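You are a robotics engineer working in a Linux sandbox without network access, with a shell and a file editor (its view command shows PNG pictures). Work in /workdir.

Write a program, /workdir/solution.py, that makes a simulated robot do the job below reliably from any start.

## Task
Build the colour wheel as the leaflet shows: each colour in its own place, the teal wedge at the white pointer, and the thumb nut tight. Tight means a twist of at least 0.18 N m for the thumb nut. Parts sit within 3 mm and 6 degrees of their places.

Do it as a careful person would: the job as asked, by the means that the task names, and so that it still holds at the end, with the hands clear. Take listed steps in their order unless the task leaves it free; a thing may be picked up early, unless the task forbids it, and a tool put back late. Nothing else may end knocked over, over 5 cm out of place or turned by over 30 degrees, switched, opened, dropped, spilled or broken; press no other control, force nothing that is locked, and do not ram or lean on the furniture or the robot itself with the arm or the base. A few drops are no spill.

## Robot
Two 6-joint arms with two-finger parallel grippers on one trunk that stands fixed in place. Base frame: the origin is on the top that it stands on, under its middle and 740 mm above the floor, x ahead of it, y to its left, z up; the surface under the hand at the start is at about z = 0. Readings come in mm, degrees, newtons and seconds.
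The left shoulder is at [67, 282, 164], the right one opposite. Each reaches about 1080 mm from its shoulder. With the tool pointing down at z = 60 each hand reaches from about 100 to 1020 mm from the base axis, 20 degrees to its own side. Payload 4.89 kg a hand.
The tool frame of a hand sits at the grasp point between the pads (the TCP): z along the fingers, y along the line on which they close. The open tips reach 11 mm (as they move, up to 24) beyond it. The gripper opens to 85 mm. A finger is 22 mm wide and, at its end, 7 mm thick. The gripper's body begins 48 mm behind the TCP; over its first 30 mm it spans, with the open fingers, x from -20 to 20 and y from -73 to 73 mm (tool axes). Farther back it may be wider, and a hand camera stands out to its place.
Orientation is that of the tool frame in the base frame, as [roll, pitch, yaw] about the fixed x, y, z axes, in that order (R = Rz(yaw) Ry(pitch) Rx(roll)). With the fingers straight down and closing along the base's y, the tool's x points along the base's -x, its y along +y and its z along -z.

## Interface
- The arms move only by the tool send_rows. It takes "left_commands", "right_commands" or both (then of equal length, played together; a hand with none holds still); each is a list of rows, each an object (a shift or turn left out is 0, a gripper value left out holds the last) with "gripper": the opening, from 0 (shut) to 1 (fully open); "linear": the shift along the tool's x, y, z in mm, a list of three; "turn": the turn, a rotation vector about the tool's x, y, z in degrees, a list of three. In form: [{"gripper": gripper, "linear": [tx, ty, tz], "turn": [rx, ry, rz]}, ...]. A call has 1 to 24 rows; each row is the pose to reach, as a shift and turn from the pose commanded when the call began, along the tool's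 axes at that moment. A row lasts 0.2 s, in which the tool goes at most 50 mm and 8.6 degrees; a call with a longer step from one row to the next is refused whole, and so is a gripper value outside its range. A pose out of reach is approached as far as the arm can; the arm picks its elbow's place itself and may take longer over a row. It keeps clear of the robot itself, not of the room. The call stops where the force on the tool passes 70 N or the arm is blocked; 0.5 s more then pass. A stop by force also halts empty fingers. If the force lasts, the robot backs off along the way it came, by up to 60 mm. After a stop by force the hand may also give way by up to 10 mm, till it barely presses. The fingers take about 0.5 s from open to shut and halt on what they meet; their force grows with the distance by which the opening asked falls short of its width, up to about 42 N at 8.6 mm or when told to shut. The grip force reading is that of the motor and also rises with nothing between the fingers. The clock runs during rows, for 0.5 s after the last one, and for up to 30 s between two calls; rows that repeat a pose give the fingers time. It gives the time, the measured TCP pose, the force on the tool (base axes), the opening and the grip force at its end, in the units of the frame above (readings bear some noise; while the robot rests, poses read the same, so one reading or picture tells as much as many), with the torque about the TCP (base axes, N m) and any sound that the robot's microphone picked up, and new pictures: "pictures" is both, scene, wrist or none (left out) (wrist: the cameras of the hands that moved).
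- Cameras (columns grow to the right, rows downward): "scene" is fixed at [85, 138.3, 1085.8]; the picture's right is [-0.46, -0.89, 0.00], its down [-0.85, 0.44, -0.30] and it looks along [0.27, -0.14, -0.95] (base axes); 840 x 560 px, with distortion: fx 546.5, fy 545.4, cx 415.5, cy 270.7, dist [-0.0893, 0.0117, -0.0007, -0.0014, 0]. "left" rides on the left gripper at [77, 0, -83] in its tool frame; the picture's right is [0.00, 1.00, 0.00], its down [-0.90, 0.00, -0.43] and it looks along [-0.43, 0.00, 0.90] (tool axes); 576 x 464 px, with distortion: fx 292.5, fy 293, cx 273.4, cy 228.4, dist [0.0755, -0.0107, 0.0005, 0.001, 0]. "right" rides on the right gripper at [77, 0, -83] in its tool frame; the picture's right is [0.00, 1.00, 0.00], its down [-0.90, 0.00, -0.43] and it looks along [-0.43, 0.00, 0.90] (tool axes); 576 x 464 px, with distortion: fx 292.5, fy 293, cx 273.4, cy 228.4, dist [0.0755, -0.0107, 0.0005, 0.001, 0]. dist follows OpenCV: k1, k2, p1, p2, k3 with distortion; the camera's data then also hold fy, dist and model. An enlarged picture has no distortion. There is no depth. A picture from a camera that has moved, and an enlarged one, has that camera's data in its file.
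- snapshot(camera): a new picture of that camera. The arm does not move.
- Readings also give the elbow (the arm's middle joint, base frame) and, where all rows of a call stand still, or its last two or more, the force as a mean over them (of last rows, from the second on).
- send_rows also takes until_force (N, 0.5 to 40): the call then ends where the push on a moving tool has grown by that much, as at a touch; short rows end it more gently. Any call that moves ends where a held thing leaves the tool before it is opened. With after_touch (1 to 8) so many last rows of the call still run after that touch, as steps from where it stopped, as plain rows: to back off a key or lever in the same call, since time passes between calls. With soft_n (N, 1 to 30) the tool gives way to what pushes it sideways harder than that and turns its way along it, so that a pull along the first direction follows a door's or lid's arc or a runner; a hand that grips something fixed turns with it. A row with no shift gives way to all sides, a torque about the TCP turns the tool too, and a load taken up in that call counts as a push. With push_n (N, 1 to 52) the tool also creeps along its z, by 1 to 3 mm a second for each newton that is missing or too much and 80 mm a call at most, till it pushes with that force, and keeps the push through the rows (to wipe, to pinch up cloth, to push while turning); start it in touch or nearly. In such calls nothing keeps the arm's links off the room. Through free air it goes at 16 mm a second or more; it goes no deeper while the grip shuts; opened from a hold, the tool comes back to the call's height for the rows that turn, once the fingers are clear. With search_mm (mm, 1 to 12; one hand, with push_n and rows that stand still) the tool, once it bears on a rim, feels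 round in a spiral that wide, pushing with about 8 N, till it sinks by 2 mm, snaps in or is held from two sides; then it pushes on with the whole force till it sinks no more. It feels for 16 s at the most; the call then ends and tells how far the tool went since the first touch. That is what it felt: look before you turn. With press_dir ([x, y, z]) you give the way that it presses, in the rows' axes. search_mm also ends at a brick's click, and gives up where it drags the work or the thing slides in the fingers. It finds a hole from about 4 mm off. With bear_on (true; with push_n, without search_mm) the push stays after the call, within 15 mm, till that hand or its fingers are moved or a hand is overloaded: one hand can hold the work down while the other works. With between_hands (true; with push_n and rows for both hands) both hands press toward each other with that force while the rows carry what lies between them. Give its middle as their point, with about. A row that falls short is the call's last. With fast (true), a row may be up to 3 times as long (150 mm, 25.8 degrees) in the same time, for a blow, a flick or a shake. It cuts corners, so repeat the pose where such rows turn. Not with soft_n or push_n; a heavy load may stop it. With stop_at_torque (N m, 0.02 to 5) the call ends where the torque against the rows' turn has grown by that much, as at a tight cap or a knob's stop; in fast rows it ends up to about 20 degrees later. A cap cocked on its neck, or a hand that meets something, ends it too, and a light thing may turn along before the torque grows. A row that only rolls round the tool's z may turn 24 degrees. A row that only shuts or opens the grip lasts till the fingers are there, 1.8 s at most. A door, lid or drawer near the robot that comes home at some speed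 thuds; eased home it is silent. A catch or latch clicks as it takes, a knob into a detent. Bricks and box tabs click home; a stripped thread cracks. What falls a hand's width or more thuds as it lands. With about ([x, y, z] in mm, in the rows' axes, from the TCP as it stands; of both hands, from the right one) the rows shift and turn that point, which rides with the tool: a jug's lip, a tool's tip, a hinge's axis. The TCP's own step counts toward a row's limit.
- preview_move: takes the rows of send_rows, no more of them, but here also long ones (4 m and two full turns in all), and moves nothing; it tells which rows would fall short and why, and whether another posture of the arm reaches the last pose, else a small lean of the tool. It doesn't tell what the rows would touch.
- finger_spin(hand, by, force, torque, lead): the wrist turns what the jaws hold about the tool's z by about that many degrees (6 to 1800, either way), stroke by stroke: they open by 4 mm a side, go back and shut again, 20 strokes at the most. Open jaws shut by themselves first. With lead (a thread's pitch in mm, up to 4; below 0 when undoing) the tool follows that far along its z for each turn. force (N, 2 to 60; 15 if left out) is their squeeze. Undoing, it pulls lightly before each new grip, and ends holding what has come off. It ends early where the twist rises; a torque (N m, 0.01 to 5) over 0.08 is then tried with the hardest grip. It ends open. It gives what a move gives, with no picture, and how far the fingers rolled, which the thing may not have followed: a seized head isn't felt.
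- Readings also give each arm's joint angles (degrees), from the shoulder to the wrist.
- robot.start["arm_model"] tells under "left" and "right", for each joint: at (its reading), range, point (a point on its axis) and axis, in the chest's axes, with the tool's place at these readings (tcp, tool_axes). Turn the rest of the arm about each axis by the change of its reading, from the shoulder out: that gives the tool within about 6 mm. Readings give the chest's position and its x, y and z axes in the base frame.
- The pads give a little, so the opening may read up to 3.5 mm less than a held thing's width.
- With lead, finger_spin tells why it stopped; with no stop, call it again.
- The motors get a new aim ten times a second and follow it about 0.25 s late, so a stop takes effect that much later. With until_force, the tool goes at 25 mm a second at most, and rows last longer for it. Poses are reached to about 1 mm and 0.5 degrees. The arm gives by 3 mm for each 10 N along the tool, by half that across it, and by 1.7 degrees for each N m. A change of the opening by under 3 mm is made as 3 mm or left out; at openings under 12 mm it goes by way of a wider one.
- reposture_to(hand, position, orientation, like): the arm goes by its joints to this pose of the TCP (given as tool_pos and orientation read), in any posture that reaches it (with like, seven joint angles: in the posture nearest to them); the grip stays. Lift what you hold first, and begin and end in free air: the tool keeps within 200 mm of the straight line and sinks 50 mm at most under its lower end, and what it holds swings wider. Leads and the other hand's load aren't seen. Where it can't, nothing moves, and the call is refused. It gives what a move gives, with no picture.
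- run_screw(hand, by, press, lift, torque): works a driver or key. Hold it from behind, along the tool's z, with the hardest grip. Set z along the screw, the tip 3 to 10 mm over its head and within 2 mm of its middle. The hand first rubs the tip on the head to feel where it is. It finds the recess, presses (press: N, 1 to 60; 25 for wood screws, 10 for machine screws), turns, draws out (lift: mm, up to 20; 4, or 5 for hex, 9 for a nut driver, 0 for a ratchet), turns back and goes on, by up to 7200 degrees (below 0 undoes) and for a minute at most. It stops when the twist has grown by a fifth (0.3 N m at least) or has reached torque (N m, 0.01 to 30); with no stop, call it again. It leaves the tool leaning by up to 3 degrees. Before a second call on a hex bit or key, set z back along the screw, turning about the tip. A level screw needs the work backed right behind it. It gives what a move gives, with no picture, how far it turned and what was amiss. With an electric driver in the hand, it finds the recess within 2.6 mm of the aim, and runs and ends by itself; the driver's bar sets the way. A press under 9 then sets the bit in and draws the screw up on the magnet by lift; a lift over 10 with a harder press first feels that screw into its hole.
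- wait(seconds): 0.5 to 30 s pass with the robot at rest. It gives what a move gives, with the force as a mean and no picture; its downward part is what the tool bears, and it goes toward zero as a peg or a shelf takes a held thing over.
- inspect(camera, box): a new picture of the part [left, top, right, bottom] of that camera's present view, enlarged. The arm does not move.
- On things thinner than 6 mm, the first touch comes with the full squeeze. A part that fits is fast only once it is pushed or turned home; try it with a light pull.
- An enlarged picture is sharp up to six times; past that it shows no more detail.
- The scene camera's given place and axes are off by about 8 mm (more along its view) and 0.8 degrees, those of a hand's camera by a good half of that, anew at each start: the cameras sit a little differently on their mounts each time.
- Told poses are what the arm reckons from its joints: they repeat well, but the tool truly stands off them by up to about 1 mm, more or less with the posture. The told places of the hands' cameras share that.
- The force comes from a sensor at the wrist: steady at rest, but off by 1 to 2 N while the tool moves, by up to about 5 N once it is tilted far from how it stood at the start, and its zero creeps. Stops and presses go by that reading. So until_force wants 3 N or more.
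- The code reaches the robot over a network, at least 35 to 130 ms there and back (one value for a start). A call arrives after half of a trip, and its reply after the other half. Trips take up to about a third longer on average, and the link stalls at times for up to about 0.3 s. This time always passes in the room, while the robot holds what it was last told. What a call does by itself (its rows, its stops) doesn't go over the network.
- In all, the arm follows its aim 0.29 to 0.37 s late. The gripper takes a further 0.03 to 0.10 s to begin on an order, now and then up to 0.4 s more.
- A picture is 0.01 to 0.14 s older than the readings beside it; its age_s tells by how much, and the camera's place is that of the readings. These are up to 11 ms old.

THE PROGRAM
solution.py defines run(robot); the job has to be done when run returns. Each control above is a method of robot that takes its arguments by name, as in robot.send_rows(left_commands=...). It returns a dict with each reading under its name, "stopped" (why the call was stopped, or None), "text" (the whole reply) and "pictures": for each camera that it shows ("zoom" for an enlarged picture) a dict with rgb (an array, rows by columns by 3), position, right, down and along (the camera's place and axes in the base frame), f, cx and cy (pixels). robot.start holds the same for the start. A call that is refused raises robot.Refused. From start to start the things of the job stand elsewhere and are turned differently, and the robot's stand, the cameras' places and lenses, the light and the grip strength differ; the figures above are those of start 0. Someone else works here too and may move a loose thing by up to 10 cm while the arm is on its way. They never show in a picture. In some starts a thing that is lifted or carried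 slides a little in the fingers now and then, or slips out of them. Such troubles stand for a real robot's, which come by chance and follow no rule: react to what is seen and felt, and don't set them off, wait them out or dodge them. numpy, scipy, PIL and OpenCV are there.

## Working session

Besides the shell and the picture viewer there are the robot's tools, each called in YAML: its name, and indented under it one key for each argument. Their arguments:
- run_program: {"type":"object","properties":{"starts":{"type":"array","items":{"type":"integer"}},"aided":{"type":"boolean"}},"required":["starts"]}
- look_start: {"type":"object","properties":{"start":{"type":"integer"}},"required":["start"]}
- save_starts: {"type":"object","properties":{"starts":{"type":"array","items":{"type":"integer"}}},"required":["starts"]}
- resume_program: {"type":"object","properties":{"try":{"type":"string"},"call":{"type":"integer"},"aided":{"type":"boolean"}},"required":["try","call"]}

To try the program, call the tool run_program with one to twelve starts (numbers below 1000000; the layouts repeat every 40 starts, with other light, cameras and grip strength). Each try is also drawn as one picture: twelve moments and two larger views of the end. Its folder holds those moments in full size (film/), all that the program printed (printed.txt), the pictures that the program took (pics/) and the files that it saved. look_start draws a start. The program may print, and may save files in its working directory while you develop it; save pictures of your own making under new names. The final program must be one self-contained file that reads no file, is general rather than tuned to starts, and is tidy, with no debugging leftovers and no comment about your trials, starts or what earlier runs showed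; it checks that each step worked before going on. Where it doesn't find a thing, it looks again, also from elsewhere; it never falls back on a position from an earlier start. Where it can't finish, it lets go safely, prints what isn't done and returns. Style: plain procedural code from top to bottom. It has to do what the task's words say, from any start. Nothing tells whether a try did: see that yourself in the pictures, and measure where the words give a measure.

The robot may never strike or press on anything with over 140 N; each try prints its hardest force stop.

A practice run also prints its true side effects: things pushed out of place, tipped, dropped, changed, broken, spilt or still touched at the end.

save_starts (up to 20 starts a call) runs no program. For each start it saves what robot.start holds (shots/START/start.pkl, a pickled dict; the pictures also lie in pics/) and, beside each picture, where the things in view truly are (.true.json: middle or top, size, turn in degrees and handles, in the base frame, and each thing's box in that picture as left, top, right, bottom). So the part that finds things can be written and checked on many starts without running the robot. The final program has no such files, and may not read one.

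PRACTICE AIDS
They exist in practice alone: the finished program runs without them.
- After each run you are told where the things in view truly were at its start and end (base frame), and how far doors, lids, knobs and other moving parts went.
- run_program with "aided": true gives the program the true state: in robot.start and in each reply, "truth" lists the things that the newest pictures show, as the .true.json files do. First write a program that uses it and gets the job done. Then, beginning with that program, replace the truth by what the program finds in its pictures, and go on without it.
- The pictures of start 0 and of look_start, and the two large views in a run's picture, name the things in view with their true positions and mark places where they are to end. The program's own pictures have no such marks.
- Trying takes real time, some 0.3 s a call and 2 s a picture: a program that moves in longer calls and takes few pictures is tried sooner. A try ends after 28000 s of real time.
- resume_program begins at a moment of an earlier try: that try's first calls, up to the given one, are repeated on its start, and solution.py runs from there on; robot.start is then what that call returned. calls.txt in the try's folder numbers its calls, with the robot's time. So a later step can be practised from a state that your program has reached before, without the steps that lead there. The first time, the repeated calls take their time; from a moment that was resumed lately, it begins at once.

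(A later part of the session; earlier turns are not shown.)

```bash
cd /workdir/dev; cat src/c_pictures.py src/d_fit.py
```

```text
# ---------------------------------------------------------------- pictures

def camera_of(picture):
    axes = np.transpose([picture["right"], picture["down"], picture["along"]])
    return pose(picture["position"], np.degrees(Rotation.from_matrix(axes).as_rotvec()))


def project(view, points):
    local = (points - view.camera[:3, 3]) @ view.camera[:3, :3]
    return view.f * local[..., :2] / np.maximum(local[..., 2:], 1) + view.centre


def sample(image, pixels):
    pixels = np.atleast_2d(pixels).astype(np.float32)
    flat = pixels if pixels.ndim == 3 else pixels[None]
    values = cv2.remap(image, flat, None, cv2.INTER_LINEAR, borderMode=cv2.BORDER_REPLICATE)
    return values if pixels.ndim == 3 else values[0]


def in_frame(view, points, border=3):
    pixels = project(view, points)
    return ((pixels > border) & (pixels < np.array(view.rgb.shape[1::-1]) - border)).all(-1)


def finger_solids(opening):
    """Convex solids, in the tool's frame, that cover what a hand's camera sees of its fingers."""
    half, tip = opening / 2, tip_of(opening)
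    boxes = [(11, half + 0.5, half + 9, tip - 40, tip), (11, half + 3, half + 17, tip - 62, tip - 20),
             (18, half, 76, -90, tip - 52)]
    return [block(-x, x, *sorted((side * y0, side * y1)), z0, z1).planes
            for x, y0, y1, z0, z1 in boxes for side in (1, -1)]


def view_of(picture, hand, opening):
    """A picture with its true camera, the tool's pose, and its colours made ready for finding edges."""
    told, light = camera_of(picture), np.log(picture["rgb"].astype(np.float32) + 30)
    tones = light @ np.float32([[0.33, 1.1, 0], [0.45, -1.1, 0.8], [0.22, 0, -0.8]])
    return Record(hand=hand, rgb=picture["rgb"], f=picture["f"], centre=np.array([picture["cx"], picture["cy"]]),
                  told=told, camera=told @ S.skew[hand], tool=told @ inv(S.mount[hand]), fingers=finger_solids(opening),
                  tones=cv2.GaussianBlur(tones, (0, 0), 0.8))


def photograph(hand, target=None, span=None):
    """The whole view of a hand's camera, or an enlarged part that is span wide at the target."""
    settle()
    lens = S.robot.start["pictures"][hand]
    size = np.array(lens["rgb"].shape[1::-1])
    middle = half = size / 2
    if span:
        x, y, z = apply(inv(tool(hand) @ S.mount[hand] @ S.skew[hand]), target)[0]
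        half = half * np.clip(lens["f"] * span / z / size[0], 0.17, 1)
        bulge = 1 + lens.get("dist", [0])[0] * (x * x + y * y) / (z * z)
        middle = np.clip(lens["f"] * bulge * np.array([x, y]) / z + (lens["cx"], lens["cy"]), half, size - half)
    box = [int(round(value)) for value in (*(middle - half), *(middle + half))]
    return view_of(S.robot.inspect(camera=hand, box=box)["pictures"]["zoom"], hand, width(hand))


def lookouts(hand, target, distance):
    """Postures from which a hand's camera has the target in plain view, and how unhandy each is.

    From afar it looks steeply down. From near by it looks aslant, so that a part's sides show.
    """
    leans = [Z * 0] + [lean * spoke(angle) for lean in (15, 32, 48) for angle in range(0, 360, 45)]
    tools = (pose(turn=leans)[:, None] @ turns(Z, np.arange(0, 360, 30)) @ DOWN).reshape(-1, 4, 4)
    eye, best_slant = S.mount[hand][:3, 3], 12 if distance > 250 else 24
    sight = np.linspace(eye, eye + distance * turns(Y, -best_slant)[:3, 2], 10)
    tools[:, :3, 3] = target - tools[:, :3, :3] @ sight[-1]
    postures = postures_of(hand, tools)
    cost = effort(hand, postures, 85, posture(hand), least=25) + sameness(hand, postures, S.looks)
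    blocked = gaps(hand, postures, 85, sight[2:], other=parks(OTHER[hand])[-1])[0] < 14
    slant = np.degrees(np.arccos(-tools[:, 2, :3] @ unit(sight[-1] - eye)))
    return postures, np.where(blocked, np.inf, cost + np.abs(slant - best_slant) / 2 + tilt_of(DOWN @ tools) / 10)


def go_to_best(hand, postures, cost):
    """Takes the open hand to the handiest of the postures that it can get to."""
    for k in np.argsort(cost)[:4]:
        if np.isfinite(cost[k]) and make_way(hand, [postures[k]]) and travel(hand, postures[k], 85):
            return True
    return False


# ---------------------------------------------------------------- fitting a shape to a picture

FAINT = 0.008  # an edge's least change of tone for each pixel


def behind(planes, points, eye, grow):
    """Which points a convex solid, grown by so much, hides from the eye."""
    a, b = points @ planes[:, :3].T - planes[:, 3] - grow, eye @ planes[:, :3].T - planes[:, 3] - grow
    crossing = a / np.where(a == b, 1e-9, a - b)
    enter = np.where(a > 0, np.where(b < a, crossing, np.inf), 0).max(1)
    return enter < np.where((a <= 0) & (b > 0), crossing, 1).min(1)


def in_sight(view, points, screens=()):
    """Which points are in the picture, and hidden neither by the fingers nor by the screening things."""
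    seen = in_frame(view, points)
    groups = [(view.tool, view.fingers)]
    for at, solids in groups + [(thing.pose, SHAPES[thing.kind].solids) for thing in screens]:
        local, eye = apply(inv(at), points), apply(inv(at), view.camera[:3, 3])
        for planes in solids:
            seen &= ~behind(planes, local, eye, 0.4)
    return seen


def outline(view, edges, at):
    """Where edge samples show from this camera, the direction across each, and its weight."""
    corner, wall, cap, rounding = edges[:, :3], edges[:, 3:6], edges[:, 6:9], edges[:, 9:10]
    centre = corner - rounding * (wall + cap)
    sight = unit((view.camera[:3, 3] - at[:3, 3]) @ at[:3, :3] - centre)
    a, b = dot(sight, wall), dot(sight, cap)
    contour = (a > 0) != (b > 0)
    weight = np.where(contour, 1, edges[:, 10] * (a > 0))
    use = weight > 0
    wall, cap, sight, a, b = wall[use], cap[use], sight[use], a[use, None], b[use, None]
    bulge = unit(np.where(contour[use, None], np.abs(b) * wall + np.abs(a) * cap, wall + cap))
    across = unit(np.cross(np.cross(wall, cap), sight))
    across *= np.sign(dot(across, wall))[:, None]
    return apply(at, centre[use] + rounding[use] * bulge), across @ at[:3, :3].T, weight[use]


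def open_edges(view, kind, at, screens=()):
    """The edge samples of a shape that nothing hides."""
    edges, eye = SHAPES[kind].edges, apply(inv(at), view.camera[:3, 3])
    seen = in_sight(view, apply(at, edges[:, :3]), screens)
    for planes in SHAPES[kind].solids:
        seen &= ~behind(planes, edges[:, :3], eye, -0.3)
    return edges[seen]


def nearest_edges(view, points, across, reach, pixel, falling):
    """How far across from each point the picture has a sharp edge, and how sure that edge is.

    At the points marked as falling, only an edge that is darker on its outer side counts.
    """
    middle = project(view, points)
    normal = project(view, points + 0.75 * pixel * across) - middle
    count = int(reach / pixel / 0.75) + 5
    line = middle[:, None] + np.arange(-count, count + 1)[:, None] * normal[:, None]
    sideways = 2 * normal[:, None, ::-1] * (1, -1)
    one, two, three = (sample(view.tones, line + side * sideways) for side in (-1, 0, 1))
    profile = (one + two + three) / 3
    change = profile[:, 2:] - profile[:, :-2]
    slope = norm(change, axis=2) / 1.5
    slope[falling] *= change[falling, :, 0] < 0
    before, here, after = slope[:, 3:-5], slope[:, 4:-4], slope[:, 5:-3]
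    sharp = here - np.minimum(slope[:, :-8], slope[:, 8:]) - norm(one - three, axis=2)[:, 5:-5] / 4
    sharp = np.maximum(sharp, 0) * ((here >= before) & (here >= after))
    offsets = 0.75 * pixel * np.arange(5 - count, count - 4)
    best = np.arange(len(points)), (np.sqrt(sharp) * np.exp(-(offsets / reach) ** 2)).argmax(1)
    before, here, after, sharp = before[best], here[best], after[best], sharp[best]
    between = np.clip(0.5 * (before - after) / np.minimum(before - 2 * here + after, -1e-6), -1, 1)
    return offsets[best[1]] + 0.75 * pixel * between, sharp ** 2 / (sharp ** 2 + FAINT ** 2)


def fit(view, kind, guess, reach, slack=(8, 8, 15, 15), screens=()):
    """The pose near guess at which the shape's edges lie on those of the picture, and the share that do.

    Edges are sought within reach; slack is how far the guess may be off: sideways, in height, in tilt and in yaw.
    """
    at, pivot = guess, pose(SHAPES[kind].middle)
    pixel = norm(guess[:3, 3] - view.camera[:3, 3]) / view.f
    finest = max(3 * pixel, 1.0)
    stiffness = np.repeat([*slack[:2], *np.radians(slack[2:])], (2, 1, 2, 1)) ** -2
    for k, reach in enumerate(np.r_[np.geomspace(max(reach, finest), finest, 5), finest]):
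        if k % 3 == 0:
            edges = open_edges(view, kind, at, screens)
        points, across, weight = outline(view, edges, at)
        if len(points) < 12:
            return guess, 0.0
        offset, sure = nearest_edges(view, points, across, reach, pixel, (kind == "wheel") & (points[:, 2] > 40))
        centre = (at @ pivot)[:3, 3]
        levers = np.c_[across, np.cross(points - centre, across)]
        drift = np.r_[centre - (guess @ pivot)[:3, 3], np.radians(turn_of(at @ inv(guess)))]
        change = np.zeros(6)
        for scale in reach * np.array([0.5, 0.25, 0.15, 0.12]):
            trust = weight * sure / (scale ** 2 + (offset - levers @ change) ** 2) / 4
            change = np.linalg.solve(levers.T * trust @ levers + np.diag(stiffness),
                                     levers.T @ (trust * offset) - stiffness * drift)
        at = pose(centre + change[:3], np.degrees(change[3:])) @ pose(-centre) @ at
    close = np.exp(-((offset - levers @ change) / ((0.6 if kind == "nut" else 0.2) + 0.8 * pixel)) ** 2)
    facing = across @ view.camera[:3, :2]
    sides = 2 * (facing[:, 0] > 0) + (facing[:, 1] > 0)
    held, all_of = np.bincount(sides, weight * sure * close, 4), np.bincount(sides, weight, 4)
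    return at, float(0.6 * held.sum() / all_of.sum() + 0.4 * (held / (all_of + 1e-9))[all_of > weight.sum() / 10].min())


def best_of(fits):
    return max(fits, key=lambda result: result[1])


# ---------------------------------------------------------------- finding shapes in a picture

def edge_map(view, height, grain):
    """The picture's edges as seen straight down on a level plane: twice their angle, as complex numbers."""
    eye, size = view.camera[:3, 3], np.array(view.rgb.shape[1::-1])
    rays = np.c_[(np.array([[0, 0], [0, 1], [1, 0], [1, 1]]) * size - view.centre) / view.f, np.ones(4)]
    rays = rays @ view.camera[:3, :3].T
    corners = eye + rays * ((eye[2] - height) / np.maximum(-rays[:, 2], 0.6 * norm(rays, axis=1)))[:, None]
    fine = int(np.clip(round(grain * view.f / (eye[2] - height)), 1, 5))
    first, counts = np.r_[corners[:, :2].min(0), height], np.ptp(corners[:, :2], axis=0) // grain
    xs, ys = (first[k] + grain * ((np.arange(counts[k] * fine) + 0.5) / fine - 0.5) for k in (0, 1))
    grid = np.stack([*np.meshgrid(xs, ys), np.full((len(ys), len(xs)), height)], -1)
    tones = sample(view.tones, project(view, grid))
    dx, dy = (cv2.Sobel(tones, cv2.CV_32F, k, 1 - k, scale=1 / 8) for k in (1, 0))
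    slope = np.sqrt((dx * dx + dy * dy).sum(2))
    sharp = np.maximum(slope - cv2.GaussianBlur(slope, (0, 0), 2.5), 0) * in_frame(view, grid)
    field = np.dstack([(dx * dx - dy * dy).sum(2), 2 * (dx * dy).sum(2)])
    field *= (sharp ** 2 / (sharp ** 2 + (0.6 * FAINT) ** 2) / (slope ** 2 + 1e-9))[..., None]
    field = cv2.resize(field, None, fx=1 / fine, fy=1 / fine, interpolation=cv2.INTER_AREA)
    field = fine * cv2.GaussianBlur(field, (0, 0), 1.1)
    return Record(field=field[..., 0] + 1j * field[..., 1], corner=first, grain=grain, eye=eye)


def on_map(chart, points):
    """The map's cells (column, row) in which these points show."""
    level = chart.eye + (points - chart.eye) * ((chart.corner[2] - chart.eye[2]) / (points - chart.eye)[..., 2:])
    return (level - chart.corner)[..., :2] / chart.grain


def traced(view, chart, edges, at):
    """How edge samples would show in the map: their cells, and the factors that match them with its field."""
    points, across, weight = outline(view, edges, at)
    cells = on_map(chart, points)
    along = unit(on_map(chart, points + np.cross(across, unit(points - chart.eye))) - cells)
    return cells, (along @ (-1j, -1)) ** 2 * weight / weight.sum()


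def peaks(view, chart, kind, poses, least):
    """Where a shape matches the map when these poses are shifted about at their heights, the best first."""
    size = [cv2.getOptimalDFTSize(n + 40) for n in chart.field.shape]
    spectrum = fft2(chart.field.astype(np.complex64), size)
    sight = view.camera[:3, :3] @ np.r_[(np.array(view.rgb.shape[1::-1]) / 2 - view.centre) / view.f, 1]
    poses, scores = poses.copy(), []
    for at in poses:
        middle = apply(at, SHAPES[kind].middle)[0]
        at[:3, 3] += chart.eye + sight * (middle - chart.eye)[2] / sight[2] - middle
        cells, factors = traced(view, chart, SHAPES[kind].edges, at)
        cells = np.rint(cells - on_map(chart, chart.eye + sight)).astype(int)
        stencil = np.zeros(size, np.complex64)
        np.add.at(stencil, (cells[:, 1] % size[0], cells[:, 0] % size[1]), factors.conj())
        scores.append(ifft2(spectrum * fft2(stencil).conj()).real)
    best, which = np.max(scores, 0).astype(np.float32), np.argmax(scores, 0)
    rows, columns = np.nonzero((best > least) & (best == cv2.dilate(best, np.ones((15, 15)))))
    for k in np.argsort(-best[rows, columns])[:60]:
        at, ray = poses[which[rows[k], columns[k]]], chart.corner + chart.grain * np.r_[columns[k], rows[k], 0] - chart.eye
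        middle = apply(at, SHAPES[kind].middle)[0]
        yield pose(chart.eye + ray * (middle - chart.eye)[2] / ray[2] - middle) @ at


def find_wheel(view, yaws):
    """The wheel's pose in a picture, turned by about one of the yaws; None if it does not show."""
    for guess in islice(peaks(view, edge_map(view, 43.5, 1.5), "wheel", turns(Z, yaws), 0.12), 2):
        at, score = fit(view, "wheel", guess, 6)
        if score > 0.55:
            return at
    return None


def standing_on(height, kind, at, eye):
    """The pose moved along the line of sight until the part's lowest point is at that height."""
    ray = apply(at, SHAPES[kind].middle)[0] - eye
    return pose(ray * (height - apply(at, SHAPES[kind].corners)[:, 2].min()) / ray[2]) @ at


def best_fit(view, chart, kind, guess):
    """Fits a part that may be some mm off the guess; it leans otherwise only if that fits clearly better."""
    centre = apply(guess, SHAPES[kind].middle)[0]
    shifts = np.array([(x, y) for x in range(-5, 6) for y in range(-5, 6)])
    trials = []
    for lean in [0 * Z, *(11 * spoke(np.arange(0, 360, 60))), *(22 * spoke(np.arange(0, 360, 30)))]:
        at = pose(centre, lean) @ pose(-centre) @ guess
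        cells, factors = traced(view, chart, SHAPES[kind].edges, at)
        cells = np.clip(np.rint(cells + shifts[:, None]).astype(int), 0, np.array(chart.field.shape[::-1]) - 1)
        match = (chart.field[cells[..., 1], cells[..., 0]] @ factors).real
        trials.append((match.max(), pose((*chart.grain * shifts[match.argmax()], 0)) @ at))
    off_board = depth_outside(BOARD[:4], apply(inv(S.board), centre))[0]
    margin = 0.03 if 0 < off_board < SHAPES[kind].radius else 0.25
    if chart.corner[2] > 45:
        level, score = fit(view, kind, trials[0][1], 4, (8, 8, 0.2, 15))
    else:
        grounds = [0] * int(off_board > -5) + [BOARD_TOP] * int(off_board < 12) + [STAND_TOP] * (kind == "washer")
        level, score = best_of(fit(view, kind, standing_on(ground, kind, trials[0][1], chart.eye), 4, (8, 0.1, 0.2, 15))
                               for ground in grounds)
    trials.sort(key=lambda trial: -trial[0])
    if score > 0.95 - margin or trials[0][0] < 0.3:
        return level, score
    at, other = best_of(fit(view, kind, at, 4) for _, at in trials[:3])
    return (at, other) if other > score + margin and tilt_of(inv(guess) @ at) > 5 else (level, score)


def colour_of(view, thing):
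    """A part's tones (lightness, red against green, green against blue) less those of the board beside it."""
    points, across, weight = outline(view, open_edges(view, thing.kind, thing.pose), thing.pose)
    inside = (points - np.multiply.outer((2.5, 4), across))[:, weight == 1].reshape(-1, 3)
    tones = sample(view.tones, project(view, inside))
    board = np.array([(x, y, BOARD_TOP) for x in range(-140, 151, 14) for y in range(-415, 416, 14) if abs(y) > 145])
    board = apply(S.board, board)
    board = board[in_sight(view, board)]
    if len(board) > 20:
        nearest = board[np.argsort(norm(board - middle_of(thing), axis=1))[:160]]
        S.board_tones[view.hand] = np.median(sample(view.tones, project(view, nearest)), axis=0)
    plain = tones[:, 2 if thing.kind == "nut" else 0]  # shade darkens a part, and glints whiten the brass
    return np.median(tones[plain >= np.median(plain)], axis=0) - S.board_tones[view.hand]


def worth(find, name):
    """How well a find passes for the part of that name, by its edges and its colour."""
    kind, tones, sheen = KIT[name]
    misfit = norm((100 * find.colour - tones) / (sheen, 5, 5))
    return (find.score - 0.25) * find.shown - 0.012 * misfit ** 2 if find.kind == kind else -1


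def evidence(find):
    return max(worth(find, name) for name in KIT) * np.sqrt(find.detail * SHAPES[find.kind].radius)


def distinct(found):
    """Of the finds that overlap, those with the most evidence."""
    kept = []
    for thing in sorted((find for find in found if evidence(find) > 0), key=evidence, reverse=True):
        local = [(other, apply(inv(other.pose), middle_of(thing))[0]) for other in kept]
        if all(depth_outside(SHAPES[other.kind].solids[0], point * (1, 1, 0) + SHAPES[other.kind].middle * Z) > 8
               or abs(point[2]) > 45 for other, point in local):
            kept.append(thing)
    return kept


# How parts are sought: kind, tilt, the yaws to try, and how many to expect at most.
SEARCHES = [("wedge", 0, np.arange(0, 360, 9), 11), ("hub", 0, [0], 1), ("washer", 0, [0], 3),
            ("disc", 0, [0], 7), ("disc", 32, np.arange(0, 360, 30), 5), ("disc", 90, np.arange(0, 180, 15), 3),
            ("nut", 0, [0], 4), ("nut", 180, [0], 4), ("nut", 90, np.arange(0, 360, 20), 3)]


def grounds_near(point, span):
    """About how high a part may rest within span of this point: beside the wheel, on it, or on its stud."""
    x, y, _ = apply(inv(S.wheel.pose), point)[0]
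    outside = max(abs(x), abs(y)) - 124
    return [8] * int(outside > -span) + [44] * int(outside < span) + [72] * int(np.hypot(x, y) < 15 + span)


def may_lie_at(view, point, ground):
    """Whether a point in a picture is over such ground: not on the robot, on a seated disc or far from the board."""
    x, y, _ = apply(inv(S.board), point)[0]
    if not (-400 < x < 150 and abs(y) < 555) or ground not in grounds_near(point, 5):
        return False
    sight = np.linspace(view.camera[:3, 3], point, 12)
    discs = [S.things[name] for name in S.seated if KIT[name][0] == "disc"]
    clear = gaps(view.hand, postures_of(view.hand, view.tool[None]), 85, apply(inv(view.tool), sight[3:]))[0][0] > 2
    return clear and in_sight(view, 2 * sight[-1:] - sight[-4], discs)[0]


def detect(view, kinds, ground=8):
    """The parts of these kinds in a picture that rest at about the height of this ground."""
    chart, found = edge_map(view, ground + 15, 1.3), []
    for kind, tilt, yaws, most in SEARCHES:
        if kind not in kinds:
            continue
        lying = up(ground - apply(turns(Y, tilt), SHAPES[kind].corners)[:, 2].min()) @ turns(Y, tilt)
        guesses = (guess for guess in peaks(view, chart, kind, turns(Z, yaws) @ lying, 0.16)
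                   if may_lie_at(view, apply(guess, SHAPES[kind].middle)[0], ground))
        for guess in islice(guesses, most):
            ends = [guess, guess @ up(22) @ turns(Y, 180)] if (kind, tilt) == ("disc", 90) else [guess]
            at, score = best_of(best_fit(view, chart, kind, end) for end in ends)
            corners = apply(at, SHAPES[kind].corners)
            thing = Record(kind=kind, pose=at, score=score, shown=in_sight(view, corners).mean())
            if score > 0.35 and thing.shown > 0.8 and -14 < corners[:, 2].min() - ground < 22:
                thing.colour = colour_of(view, thing)
                thing.detail = outline(view, open_edges(view, kind, at), at)[2].sum()
                found.append(thing)
    return distinct(found)
```

```bash
cd /workdir/dev; cat src/e_search.py src/f_handling.py
```

```text
# ---------------------------------------------------------------- finding the wheel and the parts

def look(target, distance, span=None, hands=None, wrist=None):
    """A picture of the target by the hand that gets there best, with its wrist near the angles given."""
    options = [(hand, *lookouts(hand, target, distance)) for hand in hands or S.hands]
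    for hand, postures, cost in sorted(options, key=lambda option: option[2].min()):
        if wrist is not None:
            cost = cost + np.abs(postures[:, 3:] - wrist).sum(1)
        if go_to_best(hand, postures, cost):
            S.looks.append((hand, posture(hand)))
            return photograph(hand, target, span)
    return None


def yaw_of(at):
    return np.degrees(np.arctan2(at[1, 0], at[0, 0]))


def locate_wheel():
    """Looks over the table until the wheel shows."""
    for hand, x, y in [("left", 340, 190), ("right", 340, -120), ("left", 340, 400), ("left", 300, 50),
                       ("right", 340, -380), ("left", 450, 250), ("right", 450, -200)]:
        view = look(np.array([x, y, 0.0]), 460, hands=[hand])
        at = view and find_wheel(view, np.arange(-88, 90, 4))
        if at is not None:
            S.wheel.pose = S.board = pose(at[:3, 3] * (1, 1, 0), yaw_of(at) * Z)
            S.things["wheel"] = S.wheel
            return True
    return False


def note_pointer(view, at):
    """Adds to the count of how much lighter the wheel is at its far mark than at its near one."""
    marks = np.array([[x, y, 37] for x in (114, 116, 118) for y in (-4, -2, 0, 2, 4)])
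    marks = apply(at @ turns(Z, [0, 180]), marks)
    if in_sight(view, marks.reshape(-1, 3)).all():
        far, near = np.percentile(sample(view.tones, project(view, marks))[..., 0], 20, axis=1)
        S.pointer += far - near


def calibrate(hand):
    """Learns how a hand's camera sits on its mount, from the wheel as seen with the wrist turned various ways."""
    sightings = []
    for wrist in (0, 90, -110), (20, 90, -40), (-10, 105, 40), (0, 75, 110), (0, 90, 0), (-20, 80, -70):
        view = look(apply(S.wheel.pose, 44 * Z)[0], 290, 340, [hand], wrist)
        at = view and find_wheel(view, yaw_of(S.wheel.pose) + np.array([-1.5, 0, 1.5]))
        if at is not None:
            note_pointer(view, at)
            sightings.append((view.told, inv(view.camera) @ at))
        if len(sightings) == 4:
            break
    else:
        return
    marks = 100 * spoke([0, 90, 180, 270]) + 44 * Z

    def misfit(values):
        skew, wheel = pose(values[:3], values[3:6]), pose(values[6:9], values[9:])
        apart = [apply(told @ skew @ seen, marks) - apply(wheel, marks) for told, seen in sightings]
        return np.r_[np.ravel(apart), values[:11] / (8, 8, 8, 1, 1, 1, np.inf, np.inf, 0.3, 0.05, 0.05)]

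    values = least_squares(misfit, np.r_[np.zeros(6), S.wheel.pose[:3, 3], turn_of(S.wheel.pose)]).x
    S.skew[hand] = pose(values[:3], values[3:6])
    S.wheel.pose = S.board = pose(values[6:9], values[9:])
    S.hands.append(hand)


def seat_of(name):
    """A part's seat in the wheel's frame."""
    return turns(Z, 180 * (S.pointer < 0)) @ SEATS[name]


def note_wheel(at):
    """Notes where the wheel stands now, and with it the parts that it holds."""
    S.wheel.pose = pose(at[:3, 3], yaw_of(at) * Z)
    for name in S.seated:
        S.things[name].pose = S.wheel.pose @ seat_of(name)


def all_but(thing):
    return [other for other in S.things.values() if other is not thing]


def see_wheel(view):
    """Measures where the wheel stands now, as a push may shift it a little. Tells whether it shows."""
    best = None, 0
    for shift in 0 * Z, *(2 * spoke([0, 90, 180, 270])):
        best = best_of([best, fit(view, "wheel", pose(shift) @ S.wheel.pose, 2.5, (1.5, 1.5, 0.1, 0.3), all_but(S.wheel))])
        if best[1] > 0.58:
            break
    if best[1] > 0.42:
        note_wheel(best[0])
    return best[1] > 0.42


def overview():
    """A picture of the whole wheel from above, which is sought anew if it has been moved."""
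    for distance in 290, 400, 400:
        view = look(apply(S.wheel.pose, 44 * Z)[0], distance, 1.2 * distance)
        if view is None or see_wheel(view):
            return view
        at = find_wheel(view, yaw_of(S.wheel.pose) + np.arange(-40, 41, 4))
        if at is not None:
            note_wheel(at)
    return None


def take_in(finds, names, least):
    """Shares out the kit's names among the finds and notes where the named parts lie. Tells whether all do."""
    table = np.zeros((len(KIT), len(finds)))
    for row, name in enumerate(KIT):
        for column, find in enumerate(finds):
            stayed = name in S.things and norm(middle_of(find) - middle_of(S.things[name])) < 18
            table[row, column] = max(worth(find, name) + 0.1 * stayed, 0)
    named = {list(KIT)[row]: finds[column] for row, column in zip(*linear_sum_assignment(-table))}
    found = {name: named[name] for name in names if name in named and worth(named[name], name) > least}
    S.things.update(found)
    return len(found) == len(names)


def places(xs, ys):
    return apply(S.board, np.array([(x, y, 20) for y in ys for x in xs]))


def survey():
    """Looks over the board on both sides of the wheel and notes the parts."""
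    finds = []
    for target in places((50, -130), (380, 200, -200, -380)):
        view = look(target, 380, 440)
        finds += detect(view, SHAPES) if view else []
    take_in(distinct(finds), KIT, 0.12)


def spot(name, target, distance, span, least):
    """Looks for one part around the target; on the wheel too, if it may have been dropped there."""
    view = look(target, distance, span)
    if view is None:
        return False
    grounds = grounds_near(target, span / 2) if name in S.taken else [8]
    return take_in(distinct([find for ground in grounds for find in detect(view, [KIT[name][0]], ground)]), [name], least)


def find_part(name):
    """Looks closely at a part. If it is not where it was, looks round that place and then everywhere, twice."""
    targets = [*places((50, -130), (380, 200, 0, -200, -380)), *places((-40, -240), (470, 290, 100, -100, -290, -470))]
    if name in S.things:
        last = middle_of(S.things[name])
        if spot(name, last, 210, 170, 0.15):
            return True
        targets = [last, last] + sorted(targets, key=lambda target: norm(target - last))
    return any(spot(name, target, 360, 380, least) and spot(name, middle_of(S.things[name]), 210, 170, least)
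               for least in (0.25, 0.1) for target in targets)


def shows_seated(view, name):
    """Whether a picture shows a part in its seat."""
    thing, seat = S.things[name], S.wheel.pose @ seat_of(name)
    at, score = fit(view, thing.kind, seat, 2, (1.5, 0.3, 0.5, 1.5), all_but(thing))
    return score > 0.48 and norm((at - seat)[:3, 3]) < 2.2


def check_seat(hand, name):
    """Looks from where a hand stands whether a part lies in its seat."""
    kind = KIT[name][0]
    see_wheel(photograph(hand))
    middle = apply(S.wheel.pose @ seat_of(name), SHAPES[kind].middle)[0]
    return shows_seated(photograph(hand, middle, 3.6 * SHAPES[kind].radius), name)


def in_seat(name):
    """Whether a part lies in its seat, as two out of three close looks from different sides tell."""
    middle, votes = apply(S.wheel.pose @ seat_of(name), SHAPES[KIT[name][0]].middle)[0], []
    while votes.count(True) < 2 and votes.count(False) < 2:
        view = look(middle, 210, 300)
        votes.append(bool(view and check_seat(view.hand, name)))
    return votes[-1]


# ---------------------------------------------------------------- choosing a grasp

SPINS = turns(Z, np.arange(0, 360, 15))
SPARE = 16  # how much wider than a part the fingers open to come round it
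BACK = pose(-70 * Z)  # from a grasp to where the hand stands off and looks
SIDE_GRIPS = {"disc": (11, 36, 22), "nut": (20, 30, 27)}  # for a part that lies: where to hold it, its width and length


def grasps(kind):
    """The ways to hold a part, as the tool's pose in its frame; each may also be spun about the part's axis."""
    for end, across, depth in SHAPES[kind].grips:
        for lean in 0, 12, -12, 25, -25, 38, -38, 50, -50:
            height = depth + end * dot(np.abs(spoke(lean)), (8, 11, 0))
            at = up(height) @ turns(Y, 90 + 90 * end + lean) @ up(8 - tip_of(across))
            yield Record(tool=at, width=across, cost=abs(lean) / 3 + 8 * (0 < depth < 3), end=end, lean=lean)
    if kind in SIDE_GRIPS:
        height, diameter, length = SIDE_GRIPS[kind]
        for lean, roll in np.ndindex(3, 4):
            across = length if roll % 2 else diameter
            if lean == 1 or across == diameter:
                at = up(height) @ turns(Y, 70 + 20 * lean) @ turns(Z, 90 * roll) @ up(5 - tip_of(across))
                yield Record(tool=at, width=across, cost=15, end=0, lean=90)


def work_effort(hand, tools, across, thing):
    """How unhandy it is to take or leave a part with the tool at each of these poses."""
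    slant = tilt_of(DOWN @ tools)
    cost = np.where(slant < 56, slant / 3, np.inf) + sameness(hand, postures_of(hand, tools), S.misses)
    for at, opening in ((tools, across + SPARE), (tools, across), (tools @ BACK, across + SPARE),
                        (tools @ up(-25), across + SPARE), (up(12) @ tools @ up(-12), across)):
        free = np.isfinite(cost)
        if free.any():
            cost[free] += effort(hand, postures_of(hand, at[free]), opening, posture(hand), ignore=thing) / 3
    return cost


def rests(hand, thing, tilt):
    """Poses with this tilt in which a part could lie on free spots of the board, handy to be taken up again."""
    body = SHAPES[thing.kind]
    spots = places((-70, -20, 30, 80), (-350, -300, -250, -200, 200, 250, 300, 350)) * (1, 1, 0)
    room = np.min([norm((spots - middle_of(other))[:, :2], axis=1) - SHAPES[other.kind].radius
                   for other in all_but(thing)], axis=0) - body.radius
    cost = np.abs(postures_of(hand, pose(spots) @ DOWN)[:, 1] - 380) + 5 * np.maximum(70 - room, 0)
    best = [k for k in np.argsort(cost) if room[k] > -20][:6]
    lying = turns(Z, np.arange(0, 360, 30) if tilt == 90 else [0]) @ turns(Y, tilt) @ pose(-body.middle)
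    height = BOARD_TOP - apply(lying[0], body.corners)[:, 2].min()
    poses = (pose(spots[best] + height * Z)[:, None] @ lying).reshape(-1, 4, 4)
    again = np.min([work_effort(hand, poses[:, None] @ SPINS[::6] @ grasp.tool, grasp.width, thing).min(1)
                    for grasp in grasps(thing.kind)
                    if grasp.end == (-1 if tilt == 180 else 1) and abs(grasp.lean) == (50 if tilt == 90 else 0)], axis=0)
    return poses[[k for k in np.argsort(again) if again[k] < again.min() + 25][:24 if tilt == 90 else 3]]


def rolled_level(thing):
    """A part's pose; a round part is taken as rolled about its axis so that its y is level."""
    if thing.kind == "wedge":
        return thing.pose
    axis = thing.pose[:3, 2]
    return pose(thing.pose[:3, 3]) @ turns(Z, np.degrees(np.arctan2(axis[1], axis[0]))) @ turns(Y, tilt_of(thing.pose))


def plan_grasp(name):
    """The best grasp that takes a part to its seat, or else to a rest from which it is easier to take."""
    thing, best = S.things[name], Record(cost=np.inf)
    spun, options = rolled_level(thing) @ SPINS, []
    for hand in S.hands:
        for grasp in grasps(thing.kind):
            cost = work_effort(hand, spun @ grasp.tool, grasp.width, thing) + grasp.cost
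            if np.isfinite(cost).any():
                options.append((hand, grasp, cost))
    options.sort(key=lambda option: option[2].min())
    for tilt, detour in (None, 0), (0, 110), (90, 240), (180, 420):
        goals = {}
        for hand, grasp, cost in options:
            if cost.min() + detour > best.cost or (tilt is None and thing.kind == "nut" and grasp.lean):
                continue
            if hand not in goals:
                goals[hand] = (S.wheel.pose @ seat_of(name))[None] if tilt is None else rests(hand, thing, tilt)
            there = work_effort(hand, up(5) @ goals[hand][:, None] @ SPINS @ grasp.tool, grasp.width, thing)
            cost = cost + detour + (there[0] if tilt is None and thing.kind == "wedge" else there.min(initial=np.inf))
            if cost.min() < best.cost:
                best = Record(cost=cost.min(), hand=hand, width=grasp.width, rest=tilt,
                              tool=SPINS[cost.argmin()] @ grasp.tool, part=rolled_level(thing))
    return best if np.isfinite(best.cost) else None


# ---------------------------------------------------------------- taking a part and setting it down

def holds(hand, thing):
    return -4.5 < width(hand) - thing.width < 3


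def feel(hand, goal, step, force=5):
    """Moves slowly toward the goal and stops at a touch. Tells whether it got there untouched."""
    return straight(hand, goal, step, until_force=force)


def rise(hand, height):
    """Lifts the tool by that much, or by less if it must; more along the fingers where the robot is in the way."""
    for share in 1, 0.4:
        for lean in 0, 0.5, 1, 4:
            way = Z - lean * S.aim[hand][:3, 2]
            path = line(S.aim[hand], pose(share * height * way / way[2]) @ S.aim[hand], 12)
            if in_reach(hand, path):
                return send(hand, path)
    return False


def let_go(hand, opening):
    """Opens the fingers and draws the hand back."""
    set_fingers(hand, opening)
    straight(hand, S.aim[hand] @ BACK, 18)


def take(name, plan):
    """Stands off from a part, looks where it lies now and grips it."""
    hand, thing = plan.hand, S.things[name]
    standoff, there = postures_of(hand, plan.part @ plan.tool @ np.array([BACK, np.eye(4)]))
    S.misses.append((hand, there))
    if not (make_way(hand, [standoff, there]) and travel(hand, standoff, plan.width + SPARE)):
        return False
    view, level = photograph(hand, middle_of(thing), 130), abs(plan.part[2, 2]) > 0.999
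    at, score = fit(view, thing.kind, plan.part, 4, (2, 0.7, 0.2, 5) if level else (2, 2, 8, 8))
    goal = at @ plan.tool
    if score < 0.45 or norm((at - plan.part)[:3, 3]) > 8 or not in_reach(hand, line(S.aim[hand], goal, 15)):
        return False
    thing.pose, thing.width = at, plan.width
    straight(hand, goal @ up(-45))
    if not feel(hand, goal, 4, 7):
        straight(hand, goal @ BACK, 15)
        return False
    set_fingers(hand, 0)
    if not holds(hand, thing):
        let_go(hand, plan.width + SPARE)
        return False
    if thing.kind == "washer" and "stand" not in S.things:
        S.things["stand"] = Record(kind="washer", pose=at)
    thing.held = inv(S.aim[hand]) @ at
    S.misses.pop()
    S.taken.add(name)
    return True


def carry(hand, thing, goals, height):
    """Carries a part to that height over the handiest of the goals, and gives that goal."""
    tools = goals @ inv(thing.held)
    cost = work_effort(hand, up(5) @ tools, thing.width, thing)
    load = thing, apply(thing.held, SHAPES[thing.kind].corners[::3])
    for k in np.argsort(cost)[:4]:
        if np.isfinite(cost[k]) and holds(hand, thing):
            above, there = postures_of(hand, up([height, 0]) @ tools[k])
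            if make_way(hand, [above, there]) and travel(hand, above, load=load):
                return goals[k]
            S.misses.append((hand, there))
    return None


def see_held(hand, thing):
    """Measures how a part sits in the fingers now. Tells whether it is there."""
    thing.pose = tool(hand) @ thing.held
    if not holds(hand, thing):
        return False
    view = photograph(hand, middle_of(thing), 2.6 * SHAPES[thing.kind].radius + 20)
    at, score = fit(view, thing.kind, view.tool @ thing.held, 3, (3, 3, 3, 5))
    if score < 0.55:
        at, score = best_of([(at, score + 0.05)] + [
            fit(view, thing.kind, view.tool @ pose(shift) @ thing.held @ pose(turn=lean * thing.held[1, :3]), 4, (4, 4, 8, 8))
            for shift in (0 * Z, 5 * Z, 5 * X, -5 * X) for lean in (0, -10, 10)])
    if score > 0.35:
        thing.pose, thing.held = at, inv(view.tool) @ at
    return score > 0.35


def put_down(hand, thing, tilt):
    """Lays a held part on a free spot of the board or, failing that, on whatever is right under it."""
    goal = carry(hand, thing, (rests(hand, thing, tilt)[:, None] @ SPINS).reshape(-1, 4, 4), 50)
    if not holds(hand, thing):
        return
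    if see_held(hand, thing) and goal is not None:
        straight(hand, up(14) @ goal @ inv(thing.held), 12)
    lowest = apply(S.aim[hand] @ thing.held, SHAPES[thing.kind].corners)[:, 2].min()
    feel(hand, up(-lowest - 3) @ S.aim[hand], max(lowest / 20, 1.2))
    thing.pose = tool(hand) @ thing.held
    let_go(hand, thing.width + SPARE)


def home_in(hand, goal):
    """Comes down to goal from one side, again and again with a better aim, until the tool reads right."""
    aim = goal
    for _ in range(4):
        way = up([6, 6, 6, 6, 6, 4.5, 3, 1.5, 0, 0]) @ aim
        way[1:3] = pose(2 * spoke(posture(hand)[0] + 90)) @ way[1:3]
        if not send(hand, way, until_force=6):
            return
        miss = (tool(hand) - goal)[:3, 3]
        if norm(miss[:2]) < 0.3:
            return
        aim = pose(-miss) @ aim


def search(hand, radius):
    """Presses lightly down and feels round for the way in."""
    S.now = S.robot.send_rows(**{hand + "_commands": [{"linear": [0, 0, 0]}] * 2}, push_n=8, search_mm=radius,
                              press_dir=(-S.aim[hand][2, :3]).tolist())
    S.aim[hand] = tool(hand)


def put_in(hand, name):
    """Lines a held part up over its seat by eye and lowers it in by feel. Tells whether it went in."""
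    thing, seat = S.things[name], seat_of(name)
    entry = (43.5 if thing.kind in ("wedge", "disc") else 84) - seat[2, 3]
    short = {"washer": 7, "nut": 10}.get(thing.kind, 3)  # how far over its seat it may stop: on the pads or the thread
    goals = S.wheel.pose @ (seat[None] if thing.kind == "wedge" else seat @ SPINS)
    goal = carry(hand, thing, goals, max(entry + 20, 44))
    seat = goal if goal is None else inv(S.wheel.pose) @ goal
    if goal is None or not (see_held(hand, thing) and see_wheel(photograph(hand))):
        return False
    for radius in 2, 3, 4:
        feel(hand, up(entry + 7.5) @ S.wheel.pose @ seat @ inv(thing.held), 5)
        if not see_held(hand, thing):
            return False
        see_wheel(photograph(hand))
        goal = S.wheel.pose @ seat @ inv(thing.held)
        home_in(hand, up(entry + 2) @ goal)
        feel(hand, up(goal[2, 3] - 2 - tool(hand)[2, 3]) @ S.aim[hand], 1 + entry / 50)
        touched = tool(hand)[2, 3] - goal[2, 3]
        if touched > short and holds(hand, thing):
            search(hand, radius)
        height = tool(hand)[2, 3] - goal[2, 3]
        if height < short or (thing.kind == "nut" and height < touched - 2.5):
            thing.pose = tool(hand) @ thing.held
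            return holds(hand, thing)
    return False


def twist(hand, nut):
    """Turns the nut on with the hardest grip, a little at a time. Tells whether that takes a firm twist."""
    straight(hand, S.aim[hand] @ turns(Z, -30))
    idle, torques = S.now[hand + "_wrist_torque"][2], []
    set_fingers(hand, 0)
    for _ in range(14):
        straight(hand, S.aim[hand] @ turns(Z, 2))
        torques.append(S.now[hand + "_wrist_torque"][2] - idle)
        if len(torques) > 2 and not 0.07 < np.median(torques[-3:]) < 0.34:
            break
    return holds(hand, nut) and np.sort(torques)[-2] > 0.26


def tighten(hand, nut):
    """Runs the nut down its stud and pulls it tight. Tells whether it is."""
    for _ in range(6):
        S.now = S.robot.finger_spin(hand=hand, by=1800, force=15, torque=0.3, lead=1.25)
        S.aim[hand] = tool(hand)
        if twist(hand, nut):
            return True
        if not holds(hand, nut):
            break
    return False
```

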